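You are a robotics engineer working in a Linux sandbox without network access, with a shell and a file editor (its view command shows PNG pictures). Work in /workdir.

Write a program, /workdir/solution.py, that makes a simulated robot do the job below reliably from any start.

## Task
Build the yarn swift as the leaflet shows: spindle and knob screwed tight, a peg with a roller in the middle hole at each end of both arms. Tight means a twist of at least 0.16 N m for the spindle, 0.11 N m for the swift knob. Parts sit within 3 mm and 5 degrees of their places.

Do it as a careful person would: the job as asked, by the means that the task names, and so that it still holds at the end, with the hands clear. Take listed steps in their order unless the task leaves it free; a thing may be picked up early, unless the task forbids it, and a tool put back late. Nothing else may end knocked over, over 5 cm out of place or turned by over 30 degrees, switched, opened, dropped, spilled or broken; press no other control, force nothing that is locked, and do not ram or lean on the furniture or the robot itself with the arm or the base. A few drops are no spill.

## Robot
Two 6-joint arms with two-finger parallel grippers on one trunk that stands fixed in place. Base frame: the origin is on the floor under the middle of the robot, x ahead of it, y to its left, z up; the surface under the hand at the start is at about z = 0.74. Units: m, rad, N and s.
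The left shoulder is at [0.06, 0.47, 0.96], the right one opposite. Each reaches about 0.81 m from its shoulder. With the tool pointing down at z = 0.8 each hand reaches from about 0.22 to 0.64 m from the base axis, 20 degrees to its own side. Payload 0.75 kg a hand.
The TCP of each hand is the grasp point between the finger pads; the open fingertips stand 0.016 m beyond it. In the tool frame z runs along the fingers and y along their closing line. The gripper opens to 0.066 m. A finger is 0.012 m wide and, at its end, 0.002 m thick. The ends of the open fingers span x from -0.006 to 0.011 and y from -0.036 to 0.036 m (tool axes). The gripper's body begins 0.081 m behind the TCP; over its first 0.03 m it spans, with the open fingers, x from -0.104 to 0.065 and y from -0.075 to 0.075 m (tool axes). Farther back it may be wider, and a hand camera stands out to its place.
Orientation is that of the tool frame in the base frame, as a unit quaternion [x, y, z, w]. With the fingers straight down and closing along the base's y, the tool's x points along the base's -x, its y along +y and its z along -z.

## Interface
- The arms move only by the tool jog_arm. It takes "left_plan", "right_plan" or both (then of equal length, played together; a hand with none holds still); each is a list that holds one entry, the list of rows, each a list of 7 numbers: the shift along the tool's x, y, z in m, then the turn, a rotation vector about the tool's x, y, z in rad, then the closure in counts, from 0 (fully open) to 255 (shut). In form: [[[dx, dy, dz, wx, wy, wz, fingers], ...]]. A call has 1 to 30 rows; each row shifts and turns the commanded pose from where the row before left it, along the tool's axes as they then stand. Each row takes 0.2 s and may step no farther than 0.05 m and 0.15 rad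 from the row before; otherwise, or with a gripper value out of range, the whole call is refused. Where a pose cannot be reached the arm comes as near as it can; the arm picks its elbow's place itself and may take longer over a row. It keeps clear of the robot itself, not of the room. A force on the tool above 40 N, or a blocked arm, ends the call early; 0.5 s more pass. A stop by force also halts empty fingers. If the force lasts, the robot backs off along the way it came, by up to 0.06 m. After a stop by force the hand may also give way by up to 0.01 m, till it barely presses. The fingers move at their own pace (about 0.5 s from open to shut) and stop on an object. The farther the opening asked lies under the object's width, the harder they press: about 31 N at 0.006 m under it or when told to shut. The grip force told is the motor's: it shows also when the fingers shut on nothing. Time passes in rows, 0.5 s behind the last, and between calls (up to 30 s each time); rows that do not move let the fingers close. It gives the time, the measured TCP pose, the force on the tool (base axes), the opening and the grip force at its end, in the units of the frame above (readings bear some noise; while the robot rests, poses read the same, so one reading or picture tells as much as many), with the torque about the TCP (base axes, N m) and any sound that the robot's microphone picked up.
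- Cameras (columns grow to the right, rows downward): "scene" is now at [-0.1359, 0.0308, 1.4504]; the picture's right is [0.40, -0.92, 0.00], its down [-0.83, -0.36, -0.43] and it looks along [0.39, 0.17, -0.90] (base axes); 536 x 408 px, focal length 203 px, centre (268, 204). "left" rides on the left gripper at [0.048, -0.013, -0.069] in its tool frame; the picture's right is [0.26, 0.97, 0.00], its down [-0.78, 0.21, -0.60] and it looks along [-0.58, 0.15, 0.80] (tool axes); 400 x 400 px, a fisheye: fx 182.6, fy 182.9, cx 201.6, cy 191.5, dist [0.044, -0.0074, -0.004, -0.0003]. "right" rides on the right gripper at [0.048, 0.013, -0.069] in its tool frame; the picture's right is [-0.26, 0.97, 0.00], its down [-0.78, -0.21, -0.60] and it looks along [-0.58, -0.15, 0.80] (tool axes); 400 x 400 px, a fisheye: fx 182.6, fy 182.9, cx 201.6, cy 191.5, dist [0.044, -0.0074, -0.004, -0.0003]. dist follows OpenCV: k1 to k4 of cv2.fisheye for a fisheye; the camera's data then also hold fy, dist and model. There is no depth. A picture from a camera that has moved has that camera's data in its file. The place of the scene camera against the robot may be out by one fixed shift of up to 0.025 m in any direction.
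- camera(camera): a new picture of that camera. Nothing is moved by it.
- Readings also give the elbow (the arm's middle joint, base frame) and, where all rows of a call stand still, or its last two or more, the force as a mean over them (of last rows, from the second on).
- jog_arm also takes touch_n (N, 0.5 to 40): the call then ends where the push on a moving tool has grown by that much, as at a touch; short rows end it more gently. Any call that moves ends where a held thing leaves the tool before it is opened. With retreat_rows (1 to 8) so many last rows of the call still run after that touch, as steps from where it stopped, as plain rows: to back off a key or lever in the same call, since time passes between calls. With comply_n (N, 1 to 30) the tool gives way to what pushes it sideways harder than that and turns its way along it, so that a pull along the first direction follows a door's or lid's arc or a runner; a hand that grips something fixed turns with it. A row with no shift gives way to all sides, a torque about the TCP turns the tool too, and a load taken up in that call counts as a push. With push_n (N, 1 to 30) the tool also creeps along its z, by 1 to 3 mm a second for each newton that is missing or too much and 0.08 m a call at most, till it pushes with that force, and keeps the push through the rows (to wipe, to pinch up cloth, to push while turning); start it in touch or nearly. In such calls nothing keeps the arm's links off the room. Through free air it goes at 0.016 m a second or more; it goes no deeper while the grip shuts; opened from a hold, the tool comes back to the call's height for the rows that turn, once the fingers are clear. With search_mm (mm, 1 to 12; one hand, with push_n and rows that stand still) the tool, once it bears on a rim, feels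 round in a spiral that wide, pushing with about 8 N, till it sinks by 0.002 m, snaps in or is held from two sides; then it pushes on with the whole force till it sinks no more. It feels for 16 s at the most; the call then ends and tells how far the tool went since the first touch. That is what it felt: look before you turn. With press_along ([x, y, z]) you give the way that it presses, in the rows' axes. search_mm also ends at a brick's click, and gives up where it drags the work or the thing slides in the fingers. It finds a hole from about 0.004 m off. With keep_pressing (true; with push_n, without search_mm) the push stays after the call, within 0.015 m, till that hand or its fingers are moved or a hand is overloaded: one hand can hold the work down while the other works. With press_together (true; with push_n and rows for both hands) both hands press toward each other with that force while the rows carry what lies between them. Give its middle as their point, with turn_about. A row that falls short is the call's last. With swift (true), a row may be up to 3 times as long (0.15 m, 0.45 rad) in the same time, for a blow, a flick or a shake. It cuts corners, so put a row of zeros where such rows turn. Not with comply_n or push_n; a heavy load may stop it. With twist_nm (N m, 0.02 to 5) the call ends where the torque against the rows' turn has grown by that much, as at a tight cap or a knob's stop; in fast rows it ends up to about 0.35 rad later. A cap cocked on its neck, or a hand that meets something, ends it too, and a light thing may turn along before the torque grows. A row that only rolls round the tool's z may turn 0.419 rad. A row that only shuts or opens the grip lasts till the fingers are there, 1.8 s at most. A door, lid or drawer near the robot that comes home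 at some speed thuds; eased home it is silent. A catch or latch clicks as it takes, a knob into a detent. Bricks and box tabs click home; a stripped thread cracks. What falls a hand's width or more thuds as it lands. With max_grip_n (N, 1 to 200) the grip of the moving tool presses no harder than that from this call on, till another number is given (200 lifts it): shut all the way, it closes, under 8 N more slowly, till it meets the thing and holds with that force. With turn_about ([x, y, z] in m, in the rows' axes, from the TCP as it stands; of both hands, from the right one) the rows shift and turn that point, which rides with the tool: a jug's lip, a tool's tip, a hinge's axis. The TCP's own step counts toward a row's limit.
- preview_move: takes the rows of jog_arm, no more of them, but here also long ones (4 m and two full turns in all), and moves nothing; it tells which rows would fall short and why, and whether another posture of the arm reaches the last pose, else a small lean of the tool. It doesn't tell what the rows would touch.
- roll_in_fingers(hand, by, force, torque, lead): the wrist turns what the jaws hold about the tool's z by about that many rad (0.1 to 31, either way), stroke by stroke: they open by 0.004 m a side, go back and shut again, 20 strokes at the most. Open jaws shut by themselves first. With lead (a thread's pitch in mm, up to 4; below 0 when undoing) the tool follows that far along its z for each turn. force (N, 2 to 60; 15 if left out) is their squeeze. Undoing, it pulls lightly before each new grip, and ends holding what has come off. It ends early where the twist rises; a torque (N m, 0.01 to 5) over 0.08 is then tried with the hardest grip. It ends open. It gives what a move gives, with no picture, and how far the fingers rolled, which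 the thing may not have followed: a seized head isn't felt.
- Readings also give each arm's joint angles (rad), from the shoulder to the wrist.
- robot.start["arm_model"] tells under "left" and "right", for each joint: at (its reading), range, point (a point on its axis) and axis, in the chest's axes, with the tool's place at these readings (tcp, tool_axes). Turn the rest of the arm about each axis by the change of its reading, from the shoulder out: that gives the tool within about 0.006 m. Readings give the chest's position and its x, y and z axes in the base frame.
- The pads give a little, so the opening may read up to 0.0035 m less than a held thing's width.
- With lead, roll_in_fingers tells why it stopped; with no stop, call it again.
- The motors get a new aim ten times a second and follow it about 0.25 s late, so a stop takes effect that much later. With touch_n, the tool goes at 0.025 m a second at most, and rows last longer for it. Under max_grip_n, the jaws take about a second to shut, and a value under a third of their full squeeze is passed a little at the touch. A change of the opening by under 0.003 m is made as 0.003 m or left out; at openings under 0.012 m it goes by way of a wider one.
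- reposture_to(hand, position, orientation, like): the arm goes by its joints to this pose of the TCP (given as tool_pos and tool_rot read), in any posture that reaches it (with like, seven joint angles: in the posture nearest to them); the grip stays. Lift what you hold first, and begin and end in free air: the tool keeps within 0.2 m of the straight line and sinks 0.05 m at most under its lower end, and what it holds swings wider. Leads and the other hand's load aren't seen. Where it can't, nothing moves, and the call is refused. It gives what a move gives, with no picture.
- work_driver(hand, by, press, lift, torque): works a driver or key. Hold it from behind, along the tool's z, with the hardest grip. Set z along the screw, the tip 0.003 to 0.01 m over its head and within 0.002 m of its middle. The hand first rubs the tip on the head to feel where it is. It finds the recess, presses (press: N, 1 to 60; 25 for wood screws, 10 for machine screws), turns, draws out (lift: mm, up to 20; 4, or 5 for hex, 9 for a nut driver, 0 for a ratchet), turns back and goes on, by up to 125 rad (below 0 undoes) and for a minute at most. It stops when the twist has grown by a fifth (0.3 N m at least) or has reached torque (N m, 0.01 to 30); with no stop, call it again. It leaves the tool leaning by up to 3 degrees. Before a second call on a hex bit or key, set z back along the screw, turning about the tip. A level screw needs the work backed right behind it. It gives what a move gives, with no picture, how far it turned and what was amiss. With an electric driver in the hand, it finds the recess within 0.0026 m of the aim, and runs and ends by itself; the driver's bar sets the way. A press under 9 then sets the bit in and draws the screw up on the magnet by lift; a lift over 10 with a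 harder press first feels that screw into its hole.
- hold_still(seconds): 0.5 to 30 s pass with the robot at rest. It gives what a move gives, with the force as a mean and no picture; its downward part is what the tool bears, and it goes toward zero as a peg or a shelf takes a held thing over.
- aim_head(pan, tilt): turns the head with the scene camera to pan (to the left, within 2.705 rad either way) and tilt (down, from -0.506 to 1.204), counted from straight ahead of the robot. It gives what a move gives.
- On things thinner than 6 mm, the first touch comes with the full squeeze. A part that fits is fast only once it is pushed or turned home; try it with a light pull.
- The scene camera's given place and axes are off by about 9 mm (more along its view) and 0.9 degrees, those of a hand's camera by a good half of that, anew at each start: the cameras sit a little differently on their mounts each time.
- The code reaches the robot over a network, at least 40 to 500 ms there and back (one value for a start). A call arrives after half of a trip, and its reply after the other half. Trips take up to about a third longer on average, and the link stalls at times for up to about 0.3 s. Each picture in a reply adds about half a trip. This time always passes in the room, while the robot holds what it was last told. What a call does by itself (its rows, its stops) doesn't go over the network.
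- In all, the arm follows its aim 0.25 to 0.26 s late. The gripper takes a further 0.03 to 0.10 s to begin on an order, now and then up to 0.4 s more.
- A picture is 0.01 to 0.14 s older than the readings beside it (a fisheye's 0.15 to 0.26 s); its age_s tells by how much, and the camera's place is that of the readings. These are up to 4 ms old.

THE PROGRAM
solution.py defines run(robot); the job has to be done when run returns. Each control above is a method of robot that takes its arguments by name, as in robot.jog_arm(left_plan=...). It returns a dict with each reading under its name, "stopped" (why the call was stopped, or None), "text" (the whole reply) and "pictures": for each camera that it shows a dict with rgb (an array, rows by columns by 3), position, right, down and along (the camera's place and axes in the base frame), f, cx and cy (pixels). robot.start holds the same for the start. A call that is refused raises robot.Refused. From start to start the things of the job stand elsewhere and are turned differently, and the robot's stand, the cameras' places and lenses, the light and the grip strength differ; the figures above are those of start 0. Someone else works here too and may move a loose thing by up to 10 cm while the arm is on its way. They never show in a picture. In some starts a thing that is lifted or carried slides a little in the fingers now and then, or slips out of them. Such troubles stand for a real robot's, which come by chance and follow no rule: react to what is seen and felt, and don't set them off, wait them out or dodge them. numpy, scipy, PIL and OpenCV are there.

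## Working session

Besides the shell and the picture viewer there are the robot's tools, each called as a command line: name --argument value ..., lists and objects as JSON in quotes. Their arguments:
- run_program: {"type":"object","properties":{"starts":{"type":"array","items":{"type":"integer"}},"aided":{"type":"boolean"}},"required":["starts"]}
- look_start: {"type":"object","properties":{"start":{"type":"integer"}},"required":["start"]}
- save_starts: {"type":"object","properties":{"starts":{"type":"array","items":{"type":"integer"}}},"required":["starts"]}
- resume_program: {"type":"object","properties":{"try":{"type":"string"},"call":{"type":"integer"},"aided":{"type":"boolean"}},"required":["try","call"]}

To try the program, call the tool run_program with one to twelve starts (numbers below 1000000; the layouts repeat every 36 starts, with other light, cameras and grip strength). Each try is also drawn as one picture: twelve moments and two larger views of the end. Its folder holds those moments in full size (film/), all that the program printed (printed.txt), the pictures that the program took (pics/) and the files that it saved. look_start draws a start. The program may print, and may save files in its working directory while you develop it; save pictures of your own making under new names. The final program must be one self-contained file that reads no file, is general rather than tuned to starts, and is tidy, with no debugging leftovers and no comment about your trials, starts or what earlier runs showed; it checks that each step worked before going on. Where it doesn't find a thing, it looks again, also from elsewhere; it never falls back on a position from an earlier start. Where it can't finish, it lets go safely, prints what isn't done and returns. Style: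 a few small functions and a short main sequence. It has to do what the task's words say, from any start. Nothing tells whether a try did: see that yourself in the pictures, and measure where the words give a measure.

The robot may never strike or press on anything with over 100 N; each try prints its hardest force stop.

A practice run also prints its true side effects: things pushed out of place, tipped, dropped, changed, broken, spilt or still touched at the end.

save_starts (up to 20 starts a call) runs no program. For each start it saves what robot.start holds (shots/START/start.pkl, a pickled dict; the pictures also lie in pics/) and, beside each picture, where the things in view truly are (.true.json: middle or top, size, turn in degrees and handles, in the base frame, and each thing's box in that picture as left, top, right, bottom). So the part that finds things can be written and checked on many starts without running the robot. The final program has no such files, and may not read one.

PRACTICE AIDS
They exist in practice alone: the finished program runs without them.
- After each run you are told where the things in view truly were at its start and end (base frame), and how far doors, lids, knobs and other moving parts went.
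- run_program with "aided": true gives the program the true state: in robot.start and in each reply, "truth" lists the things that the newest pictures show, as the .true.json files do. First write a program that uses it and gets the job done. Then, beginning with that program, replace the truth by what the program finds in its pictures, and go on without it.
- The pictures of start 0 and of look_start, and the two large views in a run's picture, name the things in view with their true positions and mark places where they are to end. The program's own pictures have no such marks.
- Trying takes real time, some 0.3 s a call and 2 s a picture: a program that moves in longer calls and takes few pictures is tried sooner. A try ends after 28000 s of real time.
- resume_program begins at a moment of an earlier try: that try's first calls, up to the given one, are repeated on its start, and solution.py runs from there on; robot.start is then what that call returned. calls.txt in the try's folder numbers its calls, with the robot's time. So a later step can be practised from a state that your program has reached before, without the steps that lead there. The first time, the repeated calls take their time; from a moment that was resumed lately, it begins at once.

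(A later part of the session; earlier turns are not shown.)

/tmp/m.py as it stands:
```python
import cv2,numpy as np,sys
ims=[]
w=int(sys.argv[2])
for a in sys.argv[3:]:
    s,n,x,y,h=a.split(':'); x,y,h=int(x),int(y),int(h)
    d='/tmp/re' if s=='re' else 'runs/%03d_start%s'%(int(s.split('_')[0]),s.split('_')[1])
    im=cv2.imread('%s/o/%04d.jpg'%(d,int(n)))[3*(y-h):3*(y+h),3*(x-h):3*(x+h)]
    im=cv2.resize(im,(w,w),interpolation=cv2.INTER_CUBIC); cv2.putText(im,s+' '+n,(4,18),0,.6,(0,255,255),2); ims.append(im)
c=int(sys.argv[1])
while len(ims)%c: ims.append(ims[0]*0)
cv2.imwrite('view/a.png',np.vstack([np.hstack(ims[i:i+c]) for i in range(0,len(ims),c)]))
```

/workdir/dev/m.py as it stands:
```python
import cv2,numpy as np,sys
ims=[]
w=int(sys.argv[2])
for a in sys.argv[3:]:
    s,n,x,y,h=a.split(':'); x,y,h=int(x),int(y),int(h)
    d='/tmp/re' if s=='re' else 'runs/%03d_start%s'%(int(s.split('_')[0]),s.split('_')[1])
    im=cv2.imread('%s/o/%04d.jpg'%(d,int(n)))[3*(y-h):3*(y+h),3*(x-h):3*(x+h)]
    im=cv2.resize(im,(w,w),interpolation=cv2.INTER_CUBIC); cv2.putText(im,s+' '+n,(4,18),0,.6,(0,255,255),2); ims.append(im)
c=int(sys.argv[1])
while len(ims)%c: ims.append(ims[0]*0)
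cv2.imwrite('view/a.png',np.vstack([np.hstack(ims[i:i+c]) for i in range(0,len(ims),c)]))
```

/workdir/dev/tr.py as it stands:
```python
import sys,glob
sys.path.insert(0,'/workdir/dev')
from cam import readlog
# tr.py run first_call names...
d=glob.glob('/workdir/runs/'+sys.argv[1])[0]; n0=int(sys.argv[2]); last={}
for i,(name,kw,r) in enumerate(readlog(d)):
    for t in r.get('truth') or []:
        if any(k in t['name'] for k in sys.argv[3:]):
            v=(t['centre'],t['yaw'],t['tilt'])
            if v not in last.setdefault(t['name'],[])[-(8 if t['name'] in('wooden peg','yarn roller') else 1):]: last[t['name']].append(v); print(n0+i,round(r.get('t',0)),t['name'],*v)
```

run_program --starts '[157,158,161,162,163,164,174,144]' --aided true

```text
start 157: the program ran to its end; ended at 2262 s after 1284 calls; force stops 0; side effects: none; picture: runs/042_start157/film.png
truly, at the start (base frame, m): swift base middle [0.457, 0.21, 0.75], turned 86.0 degrees; cross foot middle [0.535, 0.4, 0.75], turned -180.0 degrees; riser sleeve middle [0.598, 0.064, 0.75], turned 45.0 degrees; thrust washer middle [0.3, 0.208, 0.744], turned -179.0 degrees; pale arm middle [0.467, 0.476, 0.75], turned -170.0 degrees; red arm middle [0.402, 0.607, 0.75], turned 5.0 degrees; top washer middle [0.334, -0.176, 0.744], turned 15.0 degrees; wooden peg middle [0.534, -0.058, 0.786], turned -90.0 degrees; yarn roller middle [0.432, -0.004, 0.765], turned -97.0 degrees; wooden peg middle [0.534, -0.103, 0.786], turned -90.0 degrees; yarn roller middle [0.426, -0.1, 0.765], turned -91.0 degrees; wooden peg middle [0.533, -0.148, 0.786], turned -90.0 degrees; yarn roller middle [0.463, -0.237, 0.765], turned -87.0 degrees; wooden peg middle [0.533, -0.193, 0.786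], turned -90.0 degrees; yarn roller middle [0.599, -0.261, 0.765], turned -171.0 degrees; spindle middle [0.661, -0.073, 0.751], turned -25.0 degrees
truly, at the end (base frame, m): swift base middle [0.396, 0.129, 0.75], turned 74.0 degrees; cross foot middle [0.396, 0.129, 0.75], turned 165.0 degrees; pale arm middle [0.397, 0.129, 0.814], turned 73.0 degrees; red arm middle [0.397, 0.129, 0.814], turned -18.0 degrees; wooden peg middle [0.352, -0.014, 0.851], turned -90.0 degrees; yarn roller middle [0.352, -0.013, 0.849], turned -175.0 degrees; yarn roller middle [0.255, 0.177, 0.849], turned -171.0 degrees; wooden peg middle [0.441, 0.271, 0.851], turned 109.0 degrees; yarn roller middle [0.442, 0.271, 0.849], turned 122.0 degrees; wooden peg middle [0.255, 0.176, 0.851], turned -156.0 degrees; yarn roller middle [0.539, 0.082, 0.849], turned -56.0 degrees; swift knob middle [0.396, 0.129, 0.844], turned -158.0 degrees; peg block middle [0.528, -0.108, 0.751], turned -91.0 degrees; succulent middle [0.742, 0.718, 0.792], turned -72.0 degrees

start 158: the program ran to its end; ended at 2489 s after 1381 calls; force stops 0; side effects: none; picture: runs/042_start158/film.png
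truly, at the start (base frame, m): swift base middle [0.415, 0.139, 0.75], turned -20.0 degrees; cross foot middle [0.534, 0.358, 0.75], turned 101.0 degrees; riser sleeve middle [0.448, -0.055, 0.75], turned -135.0 degrees; thrust washer middle [0.244, -0.016, 0.744], turned -32.0 degrees; pale arm middle [0.406, 0.539, 0.75], turned 0.0 degrees; red arm middle [0.429, 0.636, 0.75], turned -169.0 degrees; top washer middle [0.611, -0.144, 0.744], turned 39.0 degrees; wooden peg middle [0.518, -0.068, 0.786], turned -89.0 degrees; yarn roller middle [0.424, 0.02, 0.765], turned -93.0 degrees; wooden peg middle [0.519, -0.113, 0.786], turned -89.0 degrees; yarn roller middle [0.483, 0.044, 0.765], turned -69.0 degrees; wooden peg middle [0.52, -0.158, 0.786], turned -89.0 degrees; yarn roller middle [0.376, -0.098, 0.765], turned -66.0 degrees; wooden peg middle [0.521, -0.203, 0.786], turned -89.0 degrees; yarn roller middle [0.287, -0.214, 0.765], turned -93.0 degrees; spindle middle [0.606, 0.05, 0.751], turned -1.0 degrees
truly, at the end (base frame, m): swift base middle [0.415, 0.138, 0.75], turned -24.0 degrees; cross foot middle [0.415, 0.138, 0.75], turned 68.0 degrees; pale arm middle [0.415, 0.137, 0.814], turned -26.0 degrees; red arm middle [0.415, 0.137, 0.814], turned 64.0 degrees; wooden peg middle [0.28, 0.204, 0.851], turned -36.0 degrees; yarn roller middle [0.349, 0.002, 0.849], turned -13.0 degrees; wooden peg middle [0.349, 0.003, 0.851], turned 63.0 degrees; yarn roller middle [0.28, 0.204, 0.849], turned -136.0 degrees; wooden peg middle [0.548, 0.071, 0.851], turned 165.0 degrees; yarn roller middle [0.548, 0.071, 0.849], turned 162.0 degrees; wooden peg middle [0.48, 0.272, 0.851], turned -87.0 degrees; yarn roller middle [0.48, 0.273, 0.849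], turned -121.0 degrees; swift knob middle [0.415, 0.138, 0.844], turned 149.0 degrees; peg block middle [0.515, -0.118, 0.751], turned -89.0 degrees

start 161: the program ran to its end; ended at 1993 s after 1229 calls; force stops 0; side effects: none; picture: runs/042_start161/film.png
truly, at the start (base frame, m): swift base middle [0.467, 0.214, 0.75], turned 62.0 degrees; cross foot middle [0.527, 0.473, 0.75], turned 152.0 degrees; riser sleeve middle [0.356, 0.387, 0.75], turned 75.0 degrees; thrust washer middle [0.387, -0.127, 0.744], turned 7.0 degrees; pale arm middle [0.519, 0.604, 0.75], turned -13.0 degrees; red arm middle [0.598, 0.724, 0.75], turned 155.0 degrees; top washer middle [0.327, 0.236, 0.744], turned 58.0 degrees; wooden peg middle [0.562, -0.09, 0.786], turned -94.0 degrees; yarn roller middle [0.352, 0.092, 0.765], turned -125.0 degrees; wooden peg middle [0.559, -0.135, 0.786], turned -94.0 degrees; yarn roller middle [0.3, -0.03, 0.765], turned -122.0 degrees; wooden peg middle [0.556, -0.18, 0.786], turned -94.0 degrees; yarn roller middle [0.393, -0.065, 0.765], turned -105.0 degrees; wooden peg middle [0.553, -0.225, 0.786], turned -94.0 degrees; yarn roller middle [0.445, -0.171, 0.765], turned -107.0 degrees; spindle middle [0.483, 0.008, 0.751], turned 139.0 degrees
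truly, at the end (base frame, m): swift base middle [0.433, 0.137, 0.75], turned 69.0 degrees; cross foot middle [0.433, 0.136, 0.75], turned 160.0 degrees; pale arm middle [0.433, 0.137, 0.814], turned -111.0 degrees; red arm middle [0.433, 0.137, 0.814], turned 158.0 degrees; wooden peg middle [0.38, -0.003, 0.851], turned -35.0 degrees; yarn roller middle [0.295, 0.193, 0.849], turned 138.0 degrees; yarn roller middle [0.573, 0.08, 0.849], turned 18.0 degrees; wooden peg middle [0.487, 0.277, 0.851], turned 131.0 degrees; yarn roller middle [0.38, -0.004, 0.849], turned -150.0 degrees; wooden peg middle [0.295, 0.193, 0.851], turned -161.0 degrees; yarn roller middle [0.487, 0.278, 0.849], turned 62.0 degrees; swift knob middle [0.433, 0.137, 0.844], turned -62.0 degrees; peg block middle [0.556, -0.138, 0.751], turned -95.0 degrees

start 162: the program ran to its end; ended at 2001 s after 1294 calls; force stops 0; side effects: none; picture: runs/042_start162/film.png
truly, at the start (base frame, m): swift base middle [0.588, 0.13, 0.75], turned -86.0 degrees; cross foot middle [0.43, 0.39, 0.75], turned 58.0 degrees; riser sleeve middle [0.472, 0.181, 0.75], turned 33.0 degrees; thrust washer middle [0.399, 0.142, 0.744], turned -107.0 degrees; pale arm middle [0.592, 0.545, 0.75], turned 178.0 degrees; red arm middle [0.494, 0.632, 0.75], turned -4.0 degrees; top washer middle [0.315, -0.123, 0.744], turned 154.0 degrees; wooden peg middle [0.601, -0.118, 0.786], turned -108.0 degrees; yarn roller middle [0.448, -0.036, 0.765], turned -94.0 degrees; wooden peg middle [0.587, -0.161, 0.786], turned -108.0 degrees; yarn roller middle [0.352, -0.073, 0.765], turned -109.0 degrees; wooden peg middle [0.573, -0.203, 0.786], turned -108.0 degrees; yarn roller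 middle [0.424, -0.089, 0.765], turned -131.0 degrees; wooden peg middle [0.559, -0.246, 0.786], turned -108.0 degrees; yarn roller middle [0.306, -0.238, 0.765], turned -105.0 degrees; spindle middle [0.615, -0.075, 0.796], turned -108.0 degrees
truly, at the end (base frame, m): swift base middle [0.407, 0.134, 0.75], turned -102.0 degrees; cross foot middle [0.407, 0.134, 0.75], turned -11.0 degrees; pale arm middle [0.407, 0.135, 0.814], turned 77.0 degrees; red arm middle [0.407, 0.135, 0.814], turned -14.0 degrees; wooden peg middle [0.373, -0.011, 0.851], turned -86.0 degrees; yarn roller middle [0.553, 0.098, 0.849], turned -49.0 degrees; yarn roller middle [0.373, -0.011, 0.849], turned -100.0 degrees; wooden peg middle [0.441, 0.28, 0.851], turned 91.0 degrees; yarn roller middle [0.441, 0.28, 0.849], turned 13.0 degrees; wooden peg middle [0.261, 0.171, 0.851], turned -177.0 degrees; yarn roller middle [0.261, 0.171, 0.849], turned 164.0 degrees; swift knob middle [0.407, 0.134, 0.844], turned -145.0 degrees; peg block middle [0.586, -0.168, 0.751], turned -110.0 degrees

start 163: the program ran to its end; ended at 2111 s after 1276 calls; force stops 0; side effects: none; picture: runs/042_start163/film.png
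truly, at the start (base frame, m): swift base middle [0.556, 0.12, 0.75], turned -22.0 degrees; cross foot middle [0.56, 0.32, 0.75], turned -150.0 degrees; riser sleeve middle [0.583, 0.018, 0.75], turned -46.0 degrees; thrust washer middle [0.352, -0.086, 0.744], turned 166.0 degrees; pale arm middle [0.618, 0.49, 0.75], turned -5.0 degrees; red arm middle [0.571, 0.581, 0.75], turned -12.0 degrees; top washer middle [0.562, -0.363, 0.744], turned -108.0 degrees; wooden peg middle [0.568, -0.129, 0.786], turned -93.0 degrees; yarn roller middle [0.293, -0.016, 0.765], turned -77.0 degrees; wooden peg middle [0.565, -0.174, 0.786], turned -93.0 degrees; yarn roller middle [0.442, -0.112, 0.765], turned -86.0 degrees; wooden peg middle [0.563, -0.219, 0.786], turned -93.0 degrees; yarn roller middle [0.349, -0.175, 0.765], turned -84.0 degrees; wooden peg middle [0.56, -0.264, 0.786], turned -93.0 degrees; yarn roller middle [0.447, -0.207, 0.765], turned 113.0 degrees; spindle middle [0.498, -0.086, 0.751], turned -14.0 degrees
truly, at the end (base frame, m): swift base middle [0.42, 0.14, 0.75], turned -134.0 degrees; cross foot middle [0.42, 0.14, 0.75], turned -43.0 degrees; pale arm middle [0.42, 0.14, 0.814], turned 44.0 degrees; red arm middle [0.42, 0.14, 0.814], turned 134.0 degrees; wooden peg middle [0.312, 0.035, 0.851], turned -29.0 degrees; yarn roller middle [0.312, 0.035, 0.849], turned -40.0 degrees; wooden peg middle [0.524, 0.032, 0.851], turned 60.0 degrees; yarn roller middle [0.316, 0.248, 0.849], turned -161.0 degrees; yarn roller middle [0.528, 0.245, 0.849], turned 126.0 degrees; yarn roller middle [0.524, 0.032, 0.849], turned -131.0 degrees; swift knob middle [0.42, 0.14, 0.844], turned 38.0 degrees; peg block middle [0.561, -0.178, 0.751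], turned -94.0 degrees

start 164: the program ran to its end; ended at 2602 s after 1236 calls; force stops 0; side effects: none; picture: runs/042_start164/film.png
truly, at the start (base frame, m): swift base middle [0.362, 0.079, 0.75], turned -95.0 degrees; cross foot middle [0.376, 0.288, 0.75], turned -8.0 degrees; riser sleeve middle [0.306, -0.119, 0.75], turned 137.0 degrees; thrust washer middle [0.231, 0.066, 0.744], turned 144.0 degrees; pale arm middle [0.407, 0.371, 0.75], turned -6.0 degrees; red arm middle [0.416, 0.563, 0.75], turned 24.0 degrees; top washer middle [0.528, -0.405, 0.744], turned -179.0 degrees; wooden peg middle [0.542, -0.193, 0.786], turned -81.0 degrees; yarn roller middle [0.455, -0.175, 0.765], turned -123.0 degrees; wooden peg middle [0.549, -0.237, 0.786], turned -81.0 degrees; yarn roller middle [0.304, -0.196, 0.765], turned -118.0 degrees; wooden peg middle [0.556, -0.281, 0.786], turned -81.0 degrees; yarn roller middle [0.278, -0.315, 0.765], turned -107.0 degrees; wooden peg middle [0.564, -0.326, 0.786], turned -81.0 degrees; yarn roller middle [0.252, -0.376, 0.765], turned -81.0 degrees; spindle middle [0.573, -0.137, 0.751], turned -133.0 degrees
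truly, at the end (base frame, m): swift base middle [0.432, 0.133, 0.75], turned 45.0 degrees; cross foot middle [0.432, 0.133, 0.75], turned -45.0 degrees; pale arm middle [0.432, 0.133, 0.814], turned 47.0 degrees; red arm middle [0.432, 0.133, 0.814], turned -41.0 degrees; yarn roller middle [0.319, 0.232, 0.849], turned 178.0 degrees; yarn roller middle [0.534, 0.243, 0.849], turned 86.0 degrees; wooden peg middle [0.533, 0.243, 0.851], turned 166.0 degrees; yarn roller middle [0.545, 0.033, 0.849], turned -77.0 degrees; yarn roller middle [0.333, 0.023, 0.85], turned 68.0 degrees; swift knob middle [0.432, 0.133, 0.844], turned 62.0 degrees; peg block middle [0.547, -0.239, 0.751], turned -81.0 degrees; succulent middle [0.784, 0.52, 0.792], turned -82.0 degrees

start 174: the program ran to its end; ended at 2242 s after 1426 calls; force stops 0; side effects: none; picture: runs/042_start174/film.png
truly, at the start (base frame, m): swift base middle [0.455, 0.369, 0.75], turned -145.0 degrees; cross foot middle [0.408, 0.51, 0.75], turned 2.0 degrees; riser sleeve middle [0.271, -0.136, 0.75], turned -62.0 degrees; thrust washer middle [0.428, 0.218, 0.744], turned -23.0 degrees; pale arm middle [0.451, 0.605, 0.75], turned 0.0 degrees; red arm middle [0.449, 0.719, 0.75], turned 161.0 degrees; top washer middle [0.452, -0.225, 0.744], turned 36.0 degrees; wooden peg middle [0.461, 0.07, 0.786], turned -93.0 degrees; yarn roller middle [0.221, 0.071, 0.765], turned -123.0 degrees; wooden peg middle [0.459, 0.025, 0.786], turned -93.0 degrees; yarn roller middle [0.325, 0.079, 0.765], turned -124.0 degrees; wooden peg middle [0.457, -0.02, 0.786], turned -93.0 degrees; yarn roller middle [0.384, 0.014, 0.765], turned -80.0 degrees; wooden peg middle [0.455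, -0.065, 0.786], turned -93.0 degrees; yarn roller middle [0.314, -0.053, 0.765], turned -179.0 degrees; spindle middle [0.514, 0.038, 0.751], turned -169.0 degrees
truly, at the end (base frame, m): swift base middle [0.414, 0.316, 0.75], turned -131.0 degrees; cross foot middle [0.414, 0.316, 0.75], turned -40.0 degrees; thrust washer middle [0.415, 0.316, 0.8], turned -17.0 degrees; pale arm middle [0.414, 0.316, 0.814], turned 47.0 degrees; red arm middle [0.414, 0.316, 0.814], turned 137.0 degrees; top washer middle [0.414, 0.316, 0.828], turned 74.0 degrees; wooden peg middle [0.313, 0.205, 0.851], turned -133.0 degrees; yarn roller middle [0.313, 0.205, 0.849], turned -178.0 degrees; yarn roller middle [0.304, 0.418, 0.849], turned 145.0 degrees; yarn roller middle [0.524, 0.213, 0.849], turned 12.0 degrees; yarn roller middle [0.515, 0.428, 0.849], turned 9.0 degrees; spindle middle [0.414, 0.316, 0.794], turned -29.0 degrees; swift knob middle [0.414, 0.316, 0.844], turned 146.0 degrees

start 144: the program ran to its end; ended at 2013 s after 1257 calls; force stops 0; side effects: none; picture: runs/042_start144/film.png
truly, at the start (base frame, m): swift base middle [0.488, 0.389, 0.75], turned 161.0 degrees; cross foot middle [0.429, 0.539, 0.75], turned -8.0 degrees; riser sleeve middle [0.276, 0.362, 0.75], turned -16.0 degrees; thrust washer middle [0.237, 0.238, 0.744], turned -136.0 degrees; pale arm middle [0.458, 0.647, 0.75], turned -5.0 degrees; red arm middle [0.42, 0.776, 0.75], turned 171.0 degrees; top washer middle [0.506, 0.222, 0.744], turned 160.0 degrees; wooden peg middle [0.562, -0.017, 0.786], turned -105.0 degrees; yarn roller middle [0.253, 0.155, 0.765], turned -132.0 degrees; wooden peg middle [0.55, -0.06, 0.786], turned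 -105.0 degrees; yarn roller middle [0.266, 0.085, 0.765], turned -78.0 degrees; wooden peg middle [0.538, -0.103, 0.786], turned -105.0 degrees; yarn roller middle [0.268, -0.064, 0.765], turned -75.0 degrees; wooden peg middle [0.526, -0.147, 0.786], turned -105.0 degrees; yarn roller middle [0.306, -0.125, 0.765], turned 14.0 degrees; spindle middle [0.455, 0.045, 0.751], turned -1.0 degrees
truly, at the end (base frame, m): swift base middle [0.422, 0.173, 0.75], turned 67.0 degrees; cross foot middle [0.423, 0.173, 0.75], turned -22.0 degrees; pale arm middle [0.423, 0.173, 0.814], turned -115.0 degrees; red arm middle [0.423, 0.173, 0.814], turned 155.0 degrees; wooden peg middle [0.361, 0.038, 0.851], turned -82.0 degrees; yarn roller middle [0.361, 0.038, 0.849], turned 102.0 degrees; wooden peg middle [0.558, 0.11, 0.851], turned 20.0 degrees; yarn roller middle [0.558, 0.109, 0.849], turned 59.0 degrees; yarn roller middle [0.287, 0.236, 0.849], turned -146.0 degrees; yarn roller middle [0.487, 0.309, 0.85], turned -147.0 degrees; swift knob middle [0.422, 0.173, 0.844], turned 102.0 degrees; peg block middle [0.549, -0.061, 0.751], turned -106.0 degrees
```

```bash
cd /workdir && W=260 python3 dev/sm.py 42 | cut -c1-900 | head -90
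```

```text
== 144 0:|SURVEY 44:miss [knob]*4 53:|CROSS 70:ns base 107:|SPINDLE 147:W11/0.8/-0.1 s*4 T0.25 T0.28 307:|ARMS 459:|KNOB s*7 T0.25 T0.18 702:|PEGS 729:W13/1.0/0.8 762:P1. 781:!fingers have met something beside peg 798:W13/0.8/-0.6 823:P1. 861:W13/1.0/-0. 889:P6.2 921
== 157 0:|SURVEY 45:|CROSS 97:|SPINDLE 183:W12/0.7/-1.2 s*4 T0.23 T0.26 357:|ARMS 375:shift sleeve 531:|KNOB s*7 T0.43 T0.41 807:|PEGS 825:W15/1.0/1. 856:P0.8 895:W16/0.9/0.2 924:P1. 954:W14/0.8/0.5 984:P0.4 1014:W14/0.8/0.8 1047:P1.2 1048:|ROLLERS 1088:W43/0.8/1.8 1
== 158 0:|SURVEY 44:miss [spindle]*7 60:|CROSS 90:|SPINDLE 130:ns spindle 130:W96/1.0/0. s*4 T0.23 T0.30 339:|ARMS 339:miss [roller] 610:|KNOB s*7 T0.24 T0.20 866:|PEGS 884:W30/0.9/0.3 922:P0.1 950:W27/1.0/0.1 981:P0.6 1009:W27/1.0/0.2 1040:P0.1 1068:W30/1.0/-0.2 110
== 161 0:|SURVEY 44:miss [spindle]*2 49:|CROSS 96:ns base 96:!base lost 97:miss [base] 119:retry foot*3 165:|SPINDLE 205:W8/0.7/-0.1 s*4 T0.23 T0.26 348:|ARMS 548:|KNOB s*7 T0.21 T0.24 792:|PEGS 810:W14/1.0/0. 838:P0.8 867:W13/0.9/-0.3 898:P0.5 929:W14/1.0/-0.3 958:P
== 162 0:|SURVEY 45:|CROSS 121:|SPINDLE 139:W10/0.9/0.7 s T0.35 s*2 T0.22 T0.26 392:|ARMS 496:shift pale 573:|KNOB 580:ns knob 580:!knob lost 581:miss [knob] s*7 T0.20 T0.38 832:|PEGS 859:W20/0.9/0.3 890:P0.8 928:W18/1.0/0.5 958:P0.8 984:ns peg 989:W15/1.0/-0.1 1017:
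== 163 0:|SURVEY 45:|CROSS 64:ns base 97:|SPINDLE 138:W9/1.0/0.2 s*4 T0.23 T0.22 314:|ARMS 489:|KNOB s*7 T0.18 T0.23 758:|PEGS 803:W25/0.9/-0.3 829:P0.9 876:W23/0.9/-0.7 902:P1. 944:ns peg 949:W23/0.9/-0.4 980:P0.7 1028:W24/0.9/0. 1054:P1. 1055:|ROLLERS 1071:W52/0.7/
== 164 0:|SURVEY 45:|CROSS 83:shift foot 101:|SPINDLE 143:W13/0.9/-0.8 s*4 T0.21 T0.28 T0.23 291:|ARMS 485:|KNOB s*7 T0.28 T0.25 724:|PEGS 751:W28/1.0/0.1 779:P4.5 811:P0.8 841:W20/1.0/0.1 868:P0.5 898:W20/0.9/0.3 932:P0.9 962:W23/1.0/0.4 987:P0.8 988:|ROLLERS 1004:W
== 174 0:|SURVEY 44:miss [peg]*2 48:miss [peg, peg]*3 55:|CROSS 127:retry foot*3 156:stir2 157:stir3 162:|SPINDLE 225:ns spindle 225:W95/0.9/0. s*5 T0.26 T0.27 521:|ARMS 712:!washer lost 714:miss [washer] 744:|KNOB s*7 T0.28 T0.43 977:|PEGS 994:W16/0.9/0.9 1021:P0.8 
```

```bash
cd /workdir && H=60 dev/l 39 142 235 290 | cut -c1-170; ls runs/039_start142/o | tr '\n' ' ' | cut -c1-1500; ls runs/040_start142/ ; H=60 dev/l 40 142 0 400 | cut -c1-170 | tail -5
```

```text
[238 436] at grasp [0.7 0.5 9.6]
[239 437] at grasp [0.3 -1.9 3.2]
[240 438] at grasp [0.5 -0.5 1.9]
[241 439] GRIP peg block 59.8
[245 449] LINE UP [0.9 1. 36.7] [-0. -0.4 0. ]
[247 452] LINE UP [0.9 0.9 12.4] [0.5 -0.3 -0. ]
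[248 454] sink 0 2.249 [-0.9 -2.1 -0.1 -0.3 0.5 0.2] [-3.1 -3.3 -0.7]
[249 455] sink 0 0.328 [-0. -1.6 -0.1 -0.4 0.3 0.1] [-3.1 -3. 5.4]
[254 460] PLACED peg block [-0.5 -1.2 0. -0. -0. -0.1]
[254 460] CHECKPOINT done peg block
[254 460] route spindle 14.313 stop 5 right pitch -115.0
[261 475] at grasp [-1.5 -0. 9.3]
[262 476] at grasp [-0.4 0. 5.5]
[263 477] at grasp [1.8 0.9 5.4]
[263 477] TROUBLE the fingers have met something beside the spindle
[264 478] route spindle 14.346 stop 5 right pitch -115.0
[266 481] TROUBLE the spindle is not where it was thought to be
[267 483] MISSING ['spindle']
[270 488] MISSING ['spindle']
[272 493] MISSING ['spindle']
[274 497] MISSING ['spindle']
[276 502] MISSING ['spindle']
[278 507] MISSING ['spindle']
[280 512] MISSING ['spindle']
[282 516] MISSING ['spindle']
[286 526] MISSING ['spindle']
[288 531] MISSING ['spindle']
[290 536] MISSING ['spindle']
0002.jpg 0004.jpg 0006.jpg 0009.jpg 0011.jpg 0013.jpg 0017.jpg 0021.jpg 0023.jpg 0025.jpg 0027.jpg 0029.jpg 0031.jpg 0033.jpg 0036.jpg 0038.jpg 0040.jpg 0042.jpg 0044.jpg 0046.jpg 0048.jpg 0050.jpg 0052.jpg 0054.jpg 0057.jpg 0059.jpg 0061.jpg 0063.jpg 0065.jpg 0067.jpg 0069.jpg 0077.jpg 0080.jpg 0082.jpg 0087.jpg 0090.jpg 0096.jpg 0098.jpg 0100.jpg 0107.jpg 0110.jpg 0113.jpg 0119.jpg 0122.jpg 0124.jpg 0126.jpg 0128.jpg 0130.jpg 0132.jpg 0134.jpg 0145.jpg 0147.jpg 0149.jpg 0151.jpg 0153.jpg 0164.jpg 0166.jpg 0168.jpg 0170.jpg 0172.jpg 0174.jpg 0176.jpg 0178.jpg 0189.jpg 0191.jpg 0193.jpg 0195.jpg 0197.jpg 0199.jpg 0201.jpg 0203.jpg 0214.jpg 0216.jpg 0218.jpg 0220.jpg 0222.jpg 0230.jpg 0234.jpg 0237.jpg 0243.jpg 0245.jpg 0247.jpg 0254.jpg 0257.jpg 0260.jpg 0266.jpg 0270.jpg 0272.jpg 0274.jpg 0276.jpg 0278.jpg 0280.jpg 0282.jpg 0286.jpg 0288.jpg 0290.jpg 0292.jpg 0294.jpg 0296.jpg 0298.jpg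 0306.jpg 0309.jpg 0311.jpg 0313.jpg 0315.jpg 0317.jpg 0319.jpg 0321.jpg 0323.jpg 0326.jpg 0328.jpg 0330.jpg 0332.jpg 0334.jpg 0336.jpg 0338.jpg 0342.jpg 0344.jpg 0348.jpg 
c
calls.txt
film
film.png
log.pkl
log.txt
o
pics
printed.txt
solution.py
[137 297] sink 1 1.812 [-0.2 -0.4 -0. 0.1 0.3 0.4] [0.4 -0.3 4.3]
[141 301] PLACED cross foot [-0.2 -0.5 1.1 0.8 0.2 0. ]
[141 301] CHECKPOINT done cross foot
[142 301] CHECKPOINT after lay_cross
[144 306] FINISHED real 295
```

```bash
cd /workdir && cat src/b_parts.py src/g_find.py
```

```text
# ---------------------------------------------------------------- shapes, in mm

# Red, green and blue of a top face over those of the table; then the shade of a side face.
COLOURS = dict(
    walnut=(.80, .57, .44, .45), pale=(1.53, 1.14, .76, .53), red=(1.3, .66, .47, .48),
    black=(.55, .48, .44, .42), white=(1.72, 1.5, 1.35, .48), green=(.65, .97, .55, .46),
    yellow=(1.72, 1.37, .44, .57), brass=(1.3, .95, .4, .55), steel=(1.15, 1., .92, .7),
    peg=(1.5, 1.1, .72, .72), rack=(1.19, .79, .48, .55), finger=(.3, .27, .25, .9))


class Solid:
    """A convex body with its faces and with sample points along its edges."""

    def __init__(self, corners, colour, shade=1.0, step=1.5):
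        self.corners = corners = np.array(corners, float) * MM
        self.colour = np.array(COLOURS[colour]) * [shade, shade, shade, 1]
        self.shiny = colour == "steel"
        hull = ConvexHull(corners)
        self.planes = np.unique(hull.equations.round(7), axis=0)
        normals, edges, long = hull.equations[:, :3], [], []
        for i, k in np.ndindex(hull.neighbors.shape):
            j = hull.neighbors[i, k]
            a, b = corners[np.delete(hull.simplices[i], k)]
            length = norm(b - a)
            if j > i and normals[i] @ normals[j] < .9995 and length > .3 * MM:
                n = int(np.ceil(length / (step * MM)))
                edges += [(a + (b - a) * (m + .5) / n, (b - a) / n, normals[i], normals[j]) for m in range(n)]
                long += [length > 90 * MM] * n
        self.edges, self.long = np.array(edges), np.array(long)


def box(xs, ys, zs, colour, **more):
    return Solid(list(itertools.product(xs, ys, zs)), colour, **more)


def circles(profile, x=0):
    angles = np.arange(32) * np.pi / 16
    return [(x + d / 2 * np.cos(a), d / 2 * np.sin(a), z) for d, z in profile for a in angles]


def lathe(profile, colour, **more):
    """A round body from (diameter, height) pairs."""
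    return Solid(circles(profile), colour, **more)


def rod(diameter, low, high, colour, **more):
    return lathe([(diameter, low), (diameter, high)], colour, **more)


class Bore(Solid):
    """A dark upright hole, or the paler lip around one."""

    def __init__(self, diameter, low, high, colour, x=0, lip=False):
        super().__init__(circles([(diameter, low), (diameter, high)], x), colour, shade=.65 if lip else .33)
        self.radius, self.ends = diameter / 2 * MM, np.array([(x, 0, low), (x, 0, high)]) * MM
        self.through = not (x or lip)
        heights = self.edges[:, 0, 2] / MM
        rim = (heights > high - .01) | (heights < low + .01) & self.through
        self.edges, self.long = self.edges[rim], self.long[rim]
        self.edges[:, 2], self.edges[:, 3] = Z, -Z


def chamfered_bore(low, high, colour, diameter=10.8, lip=1.):
    return [Bore(diameter + 2 * lip, high - lip, high, colour, lip=True), Bore(diameter, low + lip, high - lip, colour)]


def bar(length, colour, notch_up, peg_holes=()):
    def level(z):
        return z if notch_up else 20 - z

    end = length / 2
    cheek = [(14.3, 10), (14.3, 18.5), (15.8, 20), (end, 20), (end, 10)]
    return [box((-end, end), (-14, 14), (level(0), 10), colour),
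            *[Solid([(side * x, y, level(z)) for x, z in cheek for y in (-14, 14)], colour) for side in (-1, 1)],
            *([Bore(10.8, 1, 9, colour)] if notch_up else chamfered_bore(10, 20, colour)),
            *[Bore(10.4, 5, 19, colour, side * x) for x in peg_holes for side in (-1, 1)]]


def fingers(opening):
    """The two fingers in the tool frame."""
    shape = [(-1.4, 0, 16.9), (8.5, 0, 16.9), (-1.4, 1.6, 16.9), (8.5, 1.6, 16.9),
             (-29.4, 7.8, -60), (23.5, 7.8, -60), (-29.4, 20, -60), (23.5, 36, -60)]
    return [Solid([(x, side * (opening / MM / 2 + y), z) for x, y, z in shape], "finger") for side in (-1, 1)]


def knuckles(opening):
    """The bulges at the fingers' roots, which also hide part of the picture."""
    shape = [(x, y, z) for x, z in ((13, -16), (33, -45), (33, -75), (0, -75)) for y in (5, 45)]
    return [Solid([(x, side * (opening / MM / 2 + y), z) for x, y, z in shape], "finger", step=99) for side in (-1, 1)]


PALM = box((-104, 65), (-75, 75), (-240, -66), "finger", step=999)
BASE, FOOT, SPINDLE, SLEEVE, THRUST = "swift base", "cross foot", "spindle", "riser sleeve", "thrust washer"
PALE, RED, WASHER, KNOB = "pale arm", "red arm", "top washer", "swift knob"
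PEG, ROLLER, RACK = "wooden peg", "yarn roller", "peg block"
BARS = (BASE, FOOT, PALE, RED)
OBLONG = (*BARS, RACK)
RACK_HOLES = (-45, 0, 45, 90, -90)  # the last one is the spindle's
SHAPES = {
    BASE: bar(260, "walnut", True),
    FOOT: bar(260, "walnut", False),
    PALE: bar(390, "pale", True, (120, 150, 180)),
    RED: bar(390, "red", False, (120, 150, 180)),
    SPINDLE: [rod(28, 18, 34, "brass"), lathe([(6, 3), (7.6, 4), (7.6, 18)], "steel"), rod(10, 34, 89.3, "steel"),
              lathe([(7.6, 89.3), (7.6, 103), (5.6, 104)], "steel")],
    SLEEVE: [rod(26, 0, 20, "black"), *chamfered_bore(0, 20, "black")],
    THRUST: [rod(44, 0, 8, "white"), Bore(11, 1, 7, "white")],
    WASHER: [rod(26, 0, 8, "green"), *chamfered_bore(0, 8, "green")],
    KNOB: [lathe([(34, 0), (34, 15), (24, 20)], "walnut", shade=1.1)],
    PEG: [lathe([(7.5, 0), (9.9, 1.5), (9.9, 83.5), (7.5, 85)], "peg")],
    ROLLER: [lathe([(21, 45), (32, 48), (32, 50)], "yellow"), rod(21, 5, 45, "yellow"),
             lathe([(32, 0), (32, 2), (21, 5)], "yellow"), *chamfered_bore(0, 50, "yellow", 11, 1.4)],
    RACK: [box((-110, 110), (-30, 30), (0, 22), "rack")],
}


class Body:
    """Solids that move as one."""

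    parent, missing = None, False

    def __init__(self, solids, pose=None):
        self.solids = solids
        corners = np.vstack([solid.corners for solid in solids])
        self.low, self.high = corners.min(0), corners.max(0)
        self.bounds = np.c_[np.vstack([np.eye(3), -np.eye(3)]), np.r_[-self.high, self.low]]
        if pose is not None:
            self.pose = pose


PLATE = Body([box((-240, 183), (-600, 600), (770, 832), "black", step=999)], np.eye(4))
MOUNTS = Body([box((-100, 170), (y - 110, y + 110), (832, 1050), "black", step=999) for y in (-470, 470)], np.eye(4))


# ---------------------------------------------------------------- finding parts

STRIDE = 3 * MM  # of the maps in which parts are sought


def unexplained(view, bodies):
    """A mask of the pixels that show neither the robot nor one of these bodies."""
    pixels = np.mgrid[:400:2, :400:2].T.reshape(-1, 2) + .5
    clear = view.inside(pixels) & (cast(view, pixels, [PLATE, *view.hands, *bodies])[1] < 0)
    return cv2.resize(clear.reshape(200, 200).astype(np.float32), (400, 400))


def footprints(part, pose):
    """Masks, seen from above, of a part's first solid, of all of it and of a band around it."""
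    half = int(norm(part.high - part.low) / 2 / STRIDE) + 6
    masks = np.zeros((len(part.solids), 2 * half + 1, 2 * half + 1), np.float32)
    for mask, solid in zip(masks, part.solids):
        corners = (apply(pose, solid.corners)[:, :2] * .95 / STRIDE + half).round().astype(np.int32)
        cv2.fillConvexPoly(mask, cv2.convexHull(corners), 1)
    whole = masks.max(0)
    return masks[0], whole, cv2.dilate(whole, disc(5 * CELL)) - cv2.dilate(whole, disc(2 * CELL))


def sightings(view, part, clear, needed):
    """Poses on the table, the likeliest first, where a patch of the part's colour has its size."""
    colour, bare = part.solids[0].colour[:3], bareness(view.image)
    hue_leeway = .07 + .25 * norm(unit(colour) - unit(np.ones(3)))
    coloured = np.max([resemblance(view.image, look, hue_leeway, .48) for look in view.looks(colour)], 0)
    uneven = cv2.morphologyEx(np.log(view.image.mean(2) + .05), cv2.MORPH_GRADIENT, np.ones((3, 3)))
    layers = np.dstack([coloured, 1 - bare * np.interp(uneven, (.08, .2), (1, 0)), bare]) * clear[..., None]
    layers[..., 1:] += .5 - .5 * clear[..., None]
    ground = view.camera.pose[:2, 3] + STRIDE * np.mgrid[-150:151, -150:151].T
    near = norm(ground - view.camera.pose[:2, 3], axis=2) < .3
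    found = []
    for lying, yaws in postures(part):
        top = apply(resting(part, np.zeros(2), 0., lying), part.solids[0].corners)[:, 2].max() - lying * part.high[0]
        maps = view.sample(view.project(np.dstack([ground, np.full(near.shape, top)])), layers)
        for yaw in yaws:
            masks = footprints(part, resting(part, np.zeros(2), yaw, lying))
            if maps[..., 0].sum() < .5 * masks[0].sum():
                break
            score = near * np.prod([cv2.filter2D(maps[..., k], -1, mask / mask.sum()) for k, mask in enumerate(masks)], 0)
            for _ in range(2):
                spot = ground.reshape(-1, 2)[score.argmax()]
                found.append((score.max(), resting(part, spot, yaw, lying)))
                score[norm(ground - spot, axis=2) < .03] = 0
    found.sort(key=lambda sighting: -sighting[0])
    DEV.scores = [round(float(s), 2) for s, _ in found[:3]]  #dev
    return [pose for score, pose in found[:3] if score > needed]


def postures(part):
    """The ways in which a part can rest: whether it lies on its side, and the headings that look different."""
    if part.kind in OBLONG:
        return [(False, np.arange(0, 180, 4) * DEG)]
    return [(False, [0.])] * (part.kind not in (SPINDLE, PEG)) + [(True, np.arange(0, 360, 15) * DEG)] * (part.kind == SPINDLE or part.handled)


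def distinctness(view, part, others):
    """How far (0 to 1) the picture has the part's colours within its outline and bare table around it."""
    corners = view.project(apply(part.pose, lattice(part.low, part.high, .05))).round().astype(int)
    (left, top), (right, bottom) = (corners.min(0) - 8).clip(0, 390), (corners.max(0) + 8).clip(10, 400)
    pixels = np.mgrid[left:right, top:bottom].T
    _, owner, colour = cast(view, np.vstack(pixels), [part, *others, PLATE, *view.hands])
    owner = np.where(view.inside(pixels), owner.reshape(pixels.shape[:2]), 99)
    seen, own = view.sample(pixels), (owner == 0).astype(np.uint8)
    core = cv2.distanceTransform(own, cv2.DIST_L2, 3).clip(1, 2) - 1
    band = (cv2.distanceTransform(1 - own, cv2.DIST_L2, 3) < 6) & (owner != 0)
    open_ = band & (cv2.distanceTransform((owner < 0).astype(np.uint8), cv2.DIST_L2, 3) > 2)
    hidden = band & (owner > len(others)) & (part.kind not in OBLONG)
    alike = norm(unit(seen) - unit(view.looks(colour.reshape(seen.shape))), axis=3).min(0) < .14
    within = (core * alike * (1 - resemblance(seen, np.full(3, .9), .04, .3))).sum() / (core.sum() + 1)
    around = ((bareness(seen) * open_).sum() + 20) / (open_.sum() + .5 * hidden.sum() + 20)
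    DEV.shares = np.round([within, around], 2).tolist()  #dev
    return min(within, around)


def free_holes(rack, parts):
    """The places in the peg block in which none of these parts stands."""
    return [at(4, 0, x) for x in RACK_HOLES
            if all(norm(gap(rack.pose @ at(4, 0, x), part.pose)[:3]) > .01 for part in parts if part is not rack)]


def spot(view, part, needed):
    """Seeks a part in the picture, and takes its place from there if outline and colours fit."""
    world, rack = part.world, part.world.all(RACK)[0]
    others = [other for other in world.known(but=part.family()) if not other.missing]
    places = [(None, pose, ON_TABLE * 4 if pose[2, 2] > .7 else spread(4, 4, 4, 4, 4, 8))
              for pose in sightings(view, part, unexplained(view, others), needed - (.3 if part.kind in (*OBLONG, SPINDLE) else .4))]
    if part.kind in (PEG, SPINDLE) and rack.shown and not rack.missing:
        places[:0] = [(rack, rack.pose @ hole, spread(.2, .2, .2, .7, .7, 0)) for hole in free_holes(rack, others)]
    if part.handled and part.seat.parent and not part.built_in:
        places += [(part.seat.parent, part.seat.over(part.seat.pose, share * part.seat.entry), spread(1, 1, 6, lean, lean, 3))
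                   for share, lean in ((0, 3), (.45, 3), (.9, 14))]
    for parent, pose, doubt in places:
        memory = world.memory()
        part.put(parent, pose, doubt)
        if parent is None:
            part.tie_to(view.camera)
        DEV.shares = None  #dev
        fits = part in world.fit(view, [part], needed - .15 * (part.kind in OBLONG))
        confirmed = fits and (parent or part.shown > 15 and distinctness(view, part, others) > needed)
        if fits: say('SPOT', part.kind, DEV.scores, part.shown, part.found, (part.centre / MM).round(), DEV.shares, confirmed)  #dev
        if confirmed:
            for member in part.family():
                member.missing = part is rack and member is not rack
            return
        world.recall(memory)


LOOKALIKES = {KNOB: OBLONG, SPINDLE: (ROLLER, RACK), PEG: (RACK, PALE)}


def spot_missing(view, world, needed):
    """Seeks the parts that are missing or fit badly, the large ones first, but none while one that looks like it is missing."""
    for part in sorted(world.parts, key=lambda part: -np.prod(part.high - part.low) * (part.kind not in LOOKALIKES)):
        doubtful = part.missing or part.shown > 25 and part.found < .6 and not part.handled
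        if doubtful and not any(other.missing and other.kind in LOOKALIKES.get(part.kind, ()) for other in world.parts):
            spot(view, part, needed)


def tell_feet_apart(view, world):
    """Weighs which of the two dark bars has its notch up, and swaps their names if need be."""
    pair = world.all(BASE) + world.all(FOOT)
    for part, other in (pair, pair[::-1]):
        for sign, solids in ((1, part.solids), (-1, other.solids)):
            edges = outline(view, [Body(solids, part.pose)], world.known(but=[part]))
            edges = edges[abs(edges["local"][:, 0]) < .02]
            if len(edges) and part.found > .5 and not part.missing:
                part.votes += sign * edges["weight"] @ (match(view, edges, edges["pixel"], 1)[1] - .5)
    say('VOTES', [round(float(part.votes)) for part in pair])  #dev
    if pair[0].votes + pair[1].votes < 0 and not any(part.parent for part in pair):
        for part, kind in zip(pair, (FOOT, BASE)):
            part.kind, part.solids, part.votes = kind, SHAPES[kind], -part.votes


def map_table(view, world):
    """Notes where the table is bare; what else stands on it counts as high, and the wide leaflet as leaning back."""
    ground = np.dstack([CORNER + CELL * np.mgrid[:GRID[1], :GRID[0]].T, np.full(GRID, TABLE)])
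    near = norm(ground - view.camera.pose[:3, 3], axis=2) < .6
    world.bare += near * view.sample(view.project(ground), bareness(view.image) * unexplained(view, []))
    bare = cv2.morphologyEx((world.bare > .9).astype(np.uint8), cv2.MORPH_OPEN, disc(8 * MM))
    bare |= cv2.dilate((heights_of(world.known()) > TABLE + MM).astype(np.uint8), disc(8 * MM))
    bare = cv2.morphologyEx(bare, cv2.MORPH_CLOSE, disc(.02))
    rim = max(cv2.findContours(bare, cv2.RETR_EXTERNAL, cv2.CHAIN_APPROX_SIMPLE)[0], key=cv2.contourArea)
    table = cv2.fillConvexPoly(np.zeros_like(bare), cv2.convexHull(rim), 1)
    standing = cv2.morphologyEx(table & ~bare, cv2.MORPH_OPEN, disc(.02)) * (ground[..., 0] > .4)
    inward = cv2.distanceTransform(standing, cv2.DIST_L2, 5) * CELL
    leaflet = cv2.distanceTransform((inward < .07).astype(np.uint8), cv2.DIST_L2, 5) * CELL < .11
    heights = np.where(leaflet, (.02 + 2 * inward).clip(0, .3), .2) * standing
    world.backdrop = (TABLE + heights + 2 * MM * (1 - (table & bare))).astype(np.float32)
```

```bash
cd /workdir && python3 dev/m.py 3 600 39_142:254:200:200:200 39_142:257:200:200:200 39_142:260:200:200:200 39_142:266:200:200:200 39_142:270:200:200:200 39_142:272:200:200:200; ls runs/039_start142/film; python3 dev/tr.py 039_start142 0 spindle | head -20
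```

```text
00_0s.png
01_28s.png
02_60s.png
03_100s.png
04_134s.png
05_172s.png
06_219s.png
07_273s.png
08_339s.png
09_457s.png
10_569s.png
11_679s.png
0 0 spindle [0.731, -0.181, 0.751] -123.0 98
261 475 spindle [0.732, -0.181, 0.751] -124.0 98
264 478 spindle [0.743, -0.165, 0.751] -111.0 98
265 481 spindle [0.743, -0.165, 0.751] -109.0 98
```

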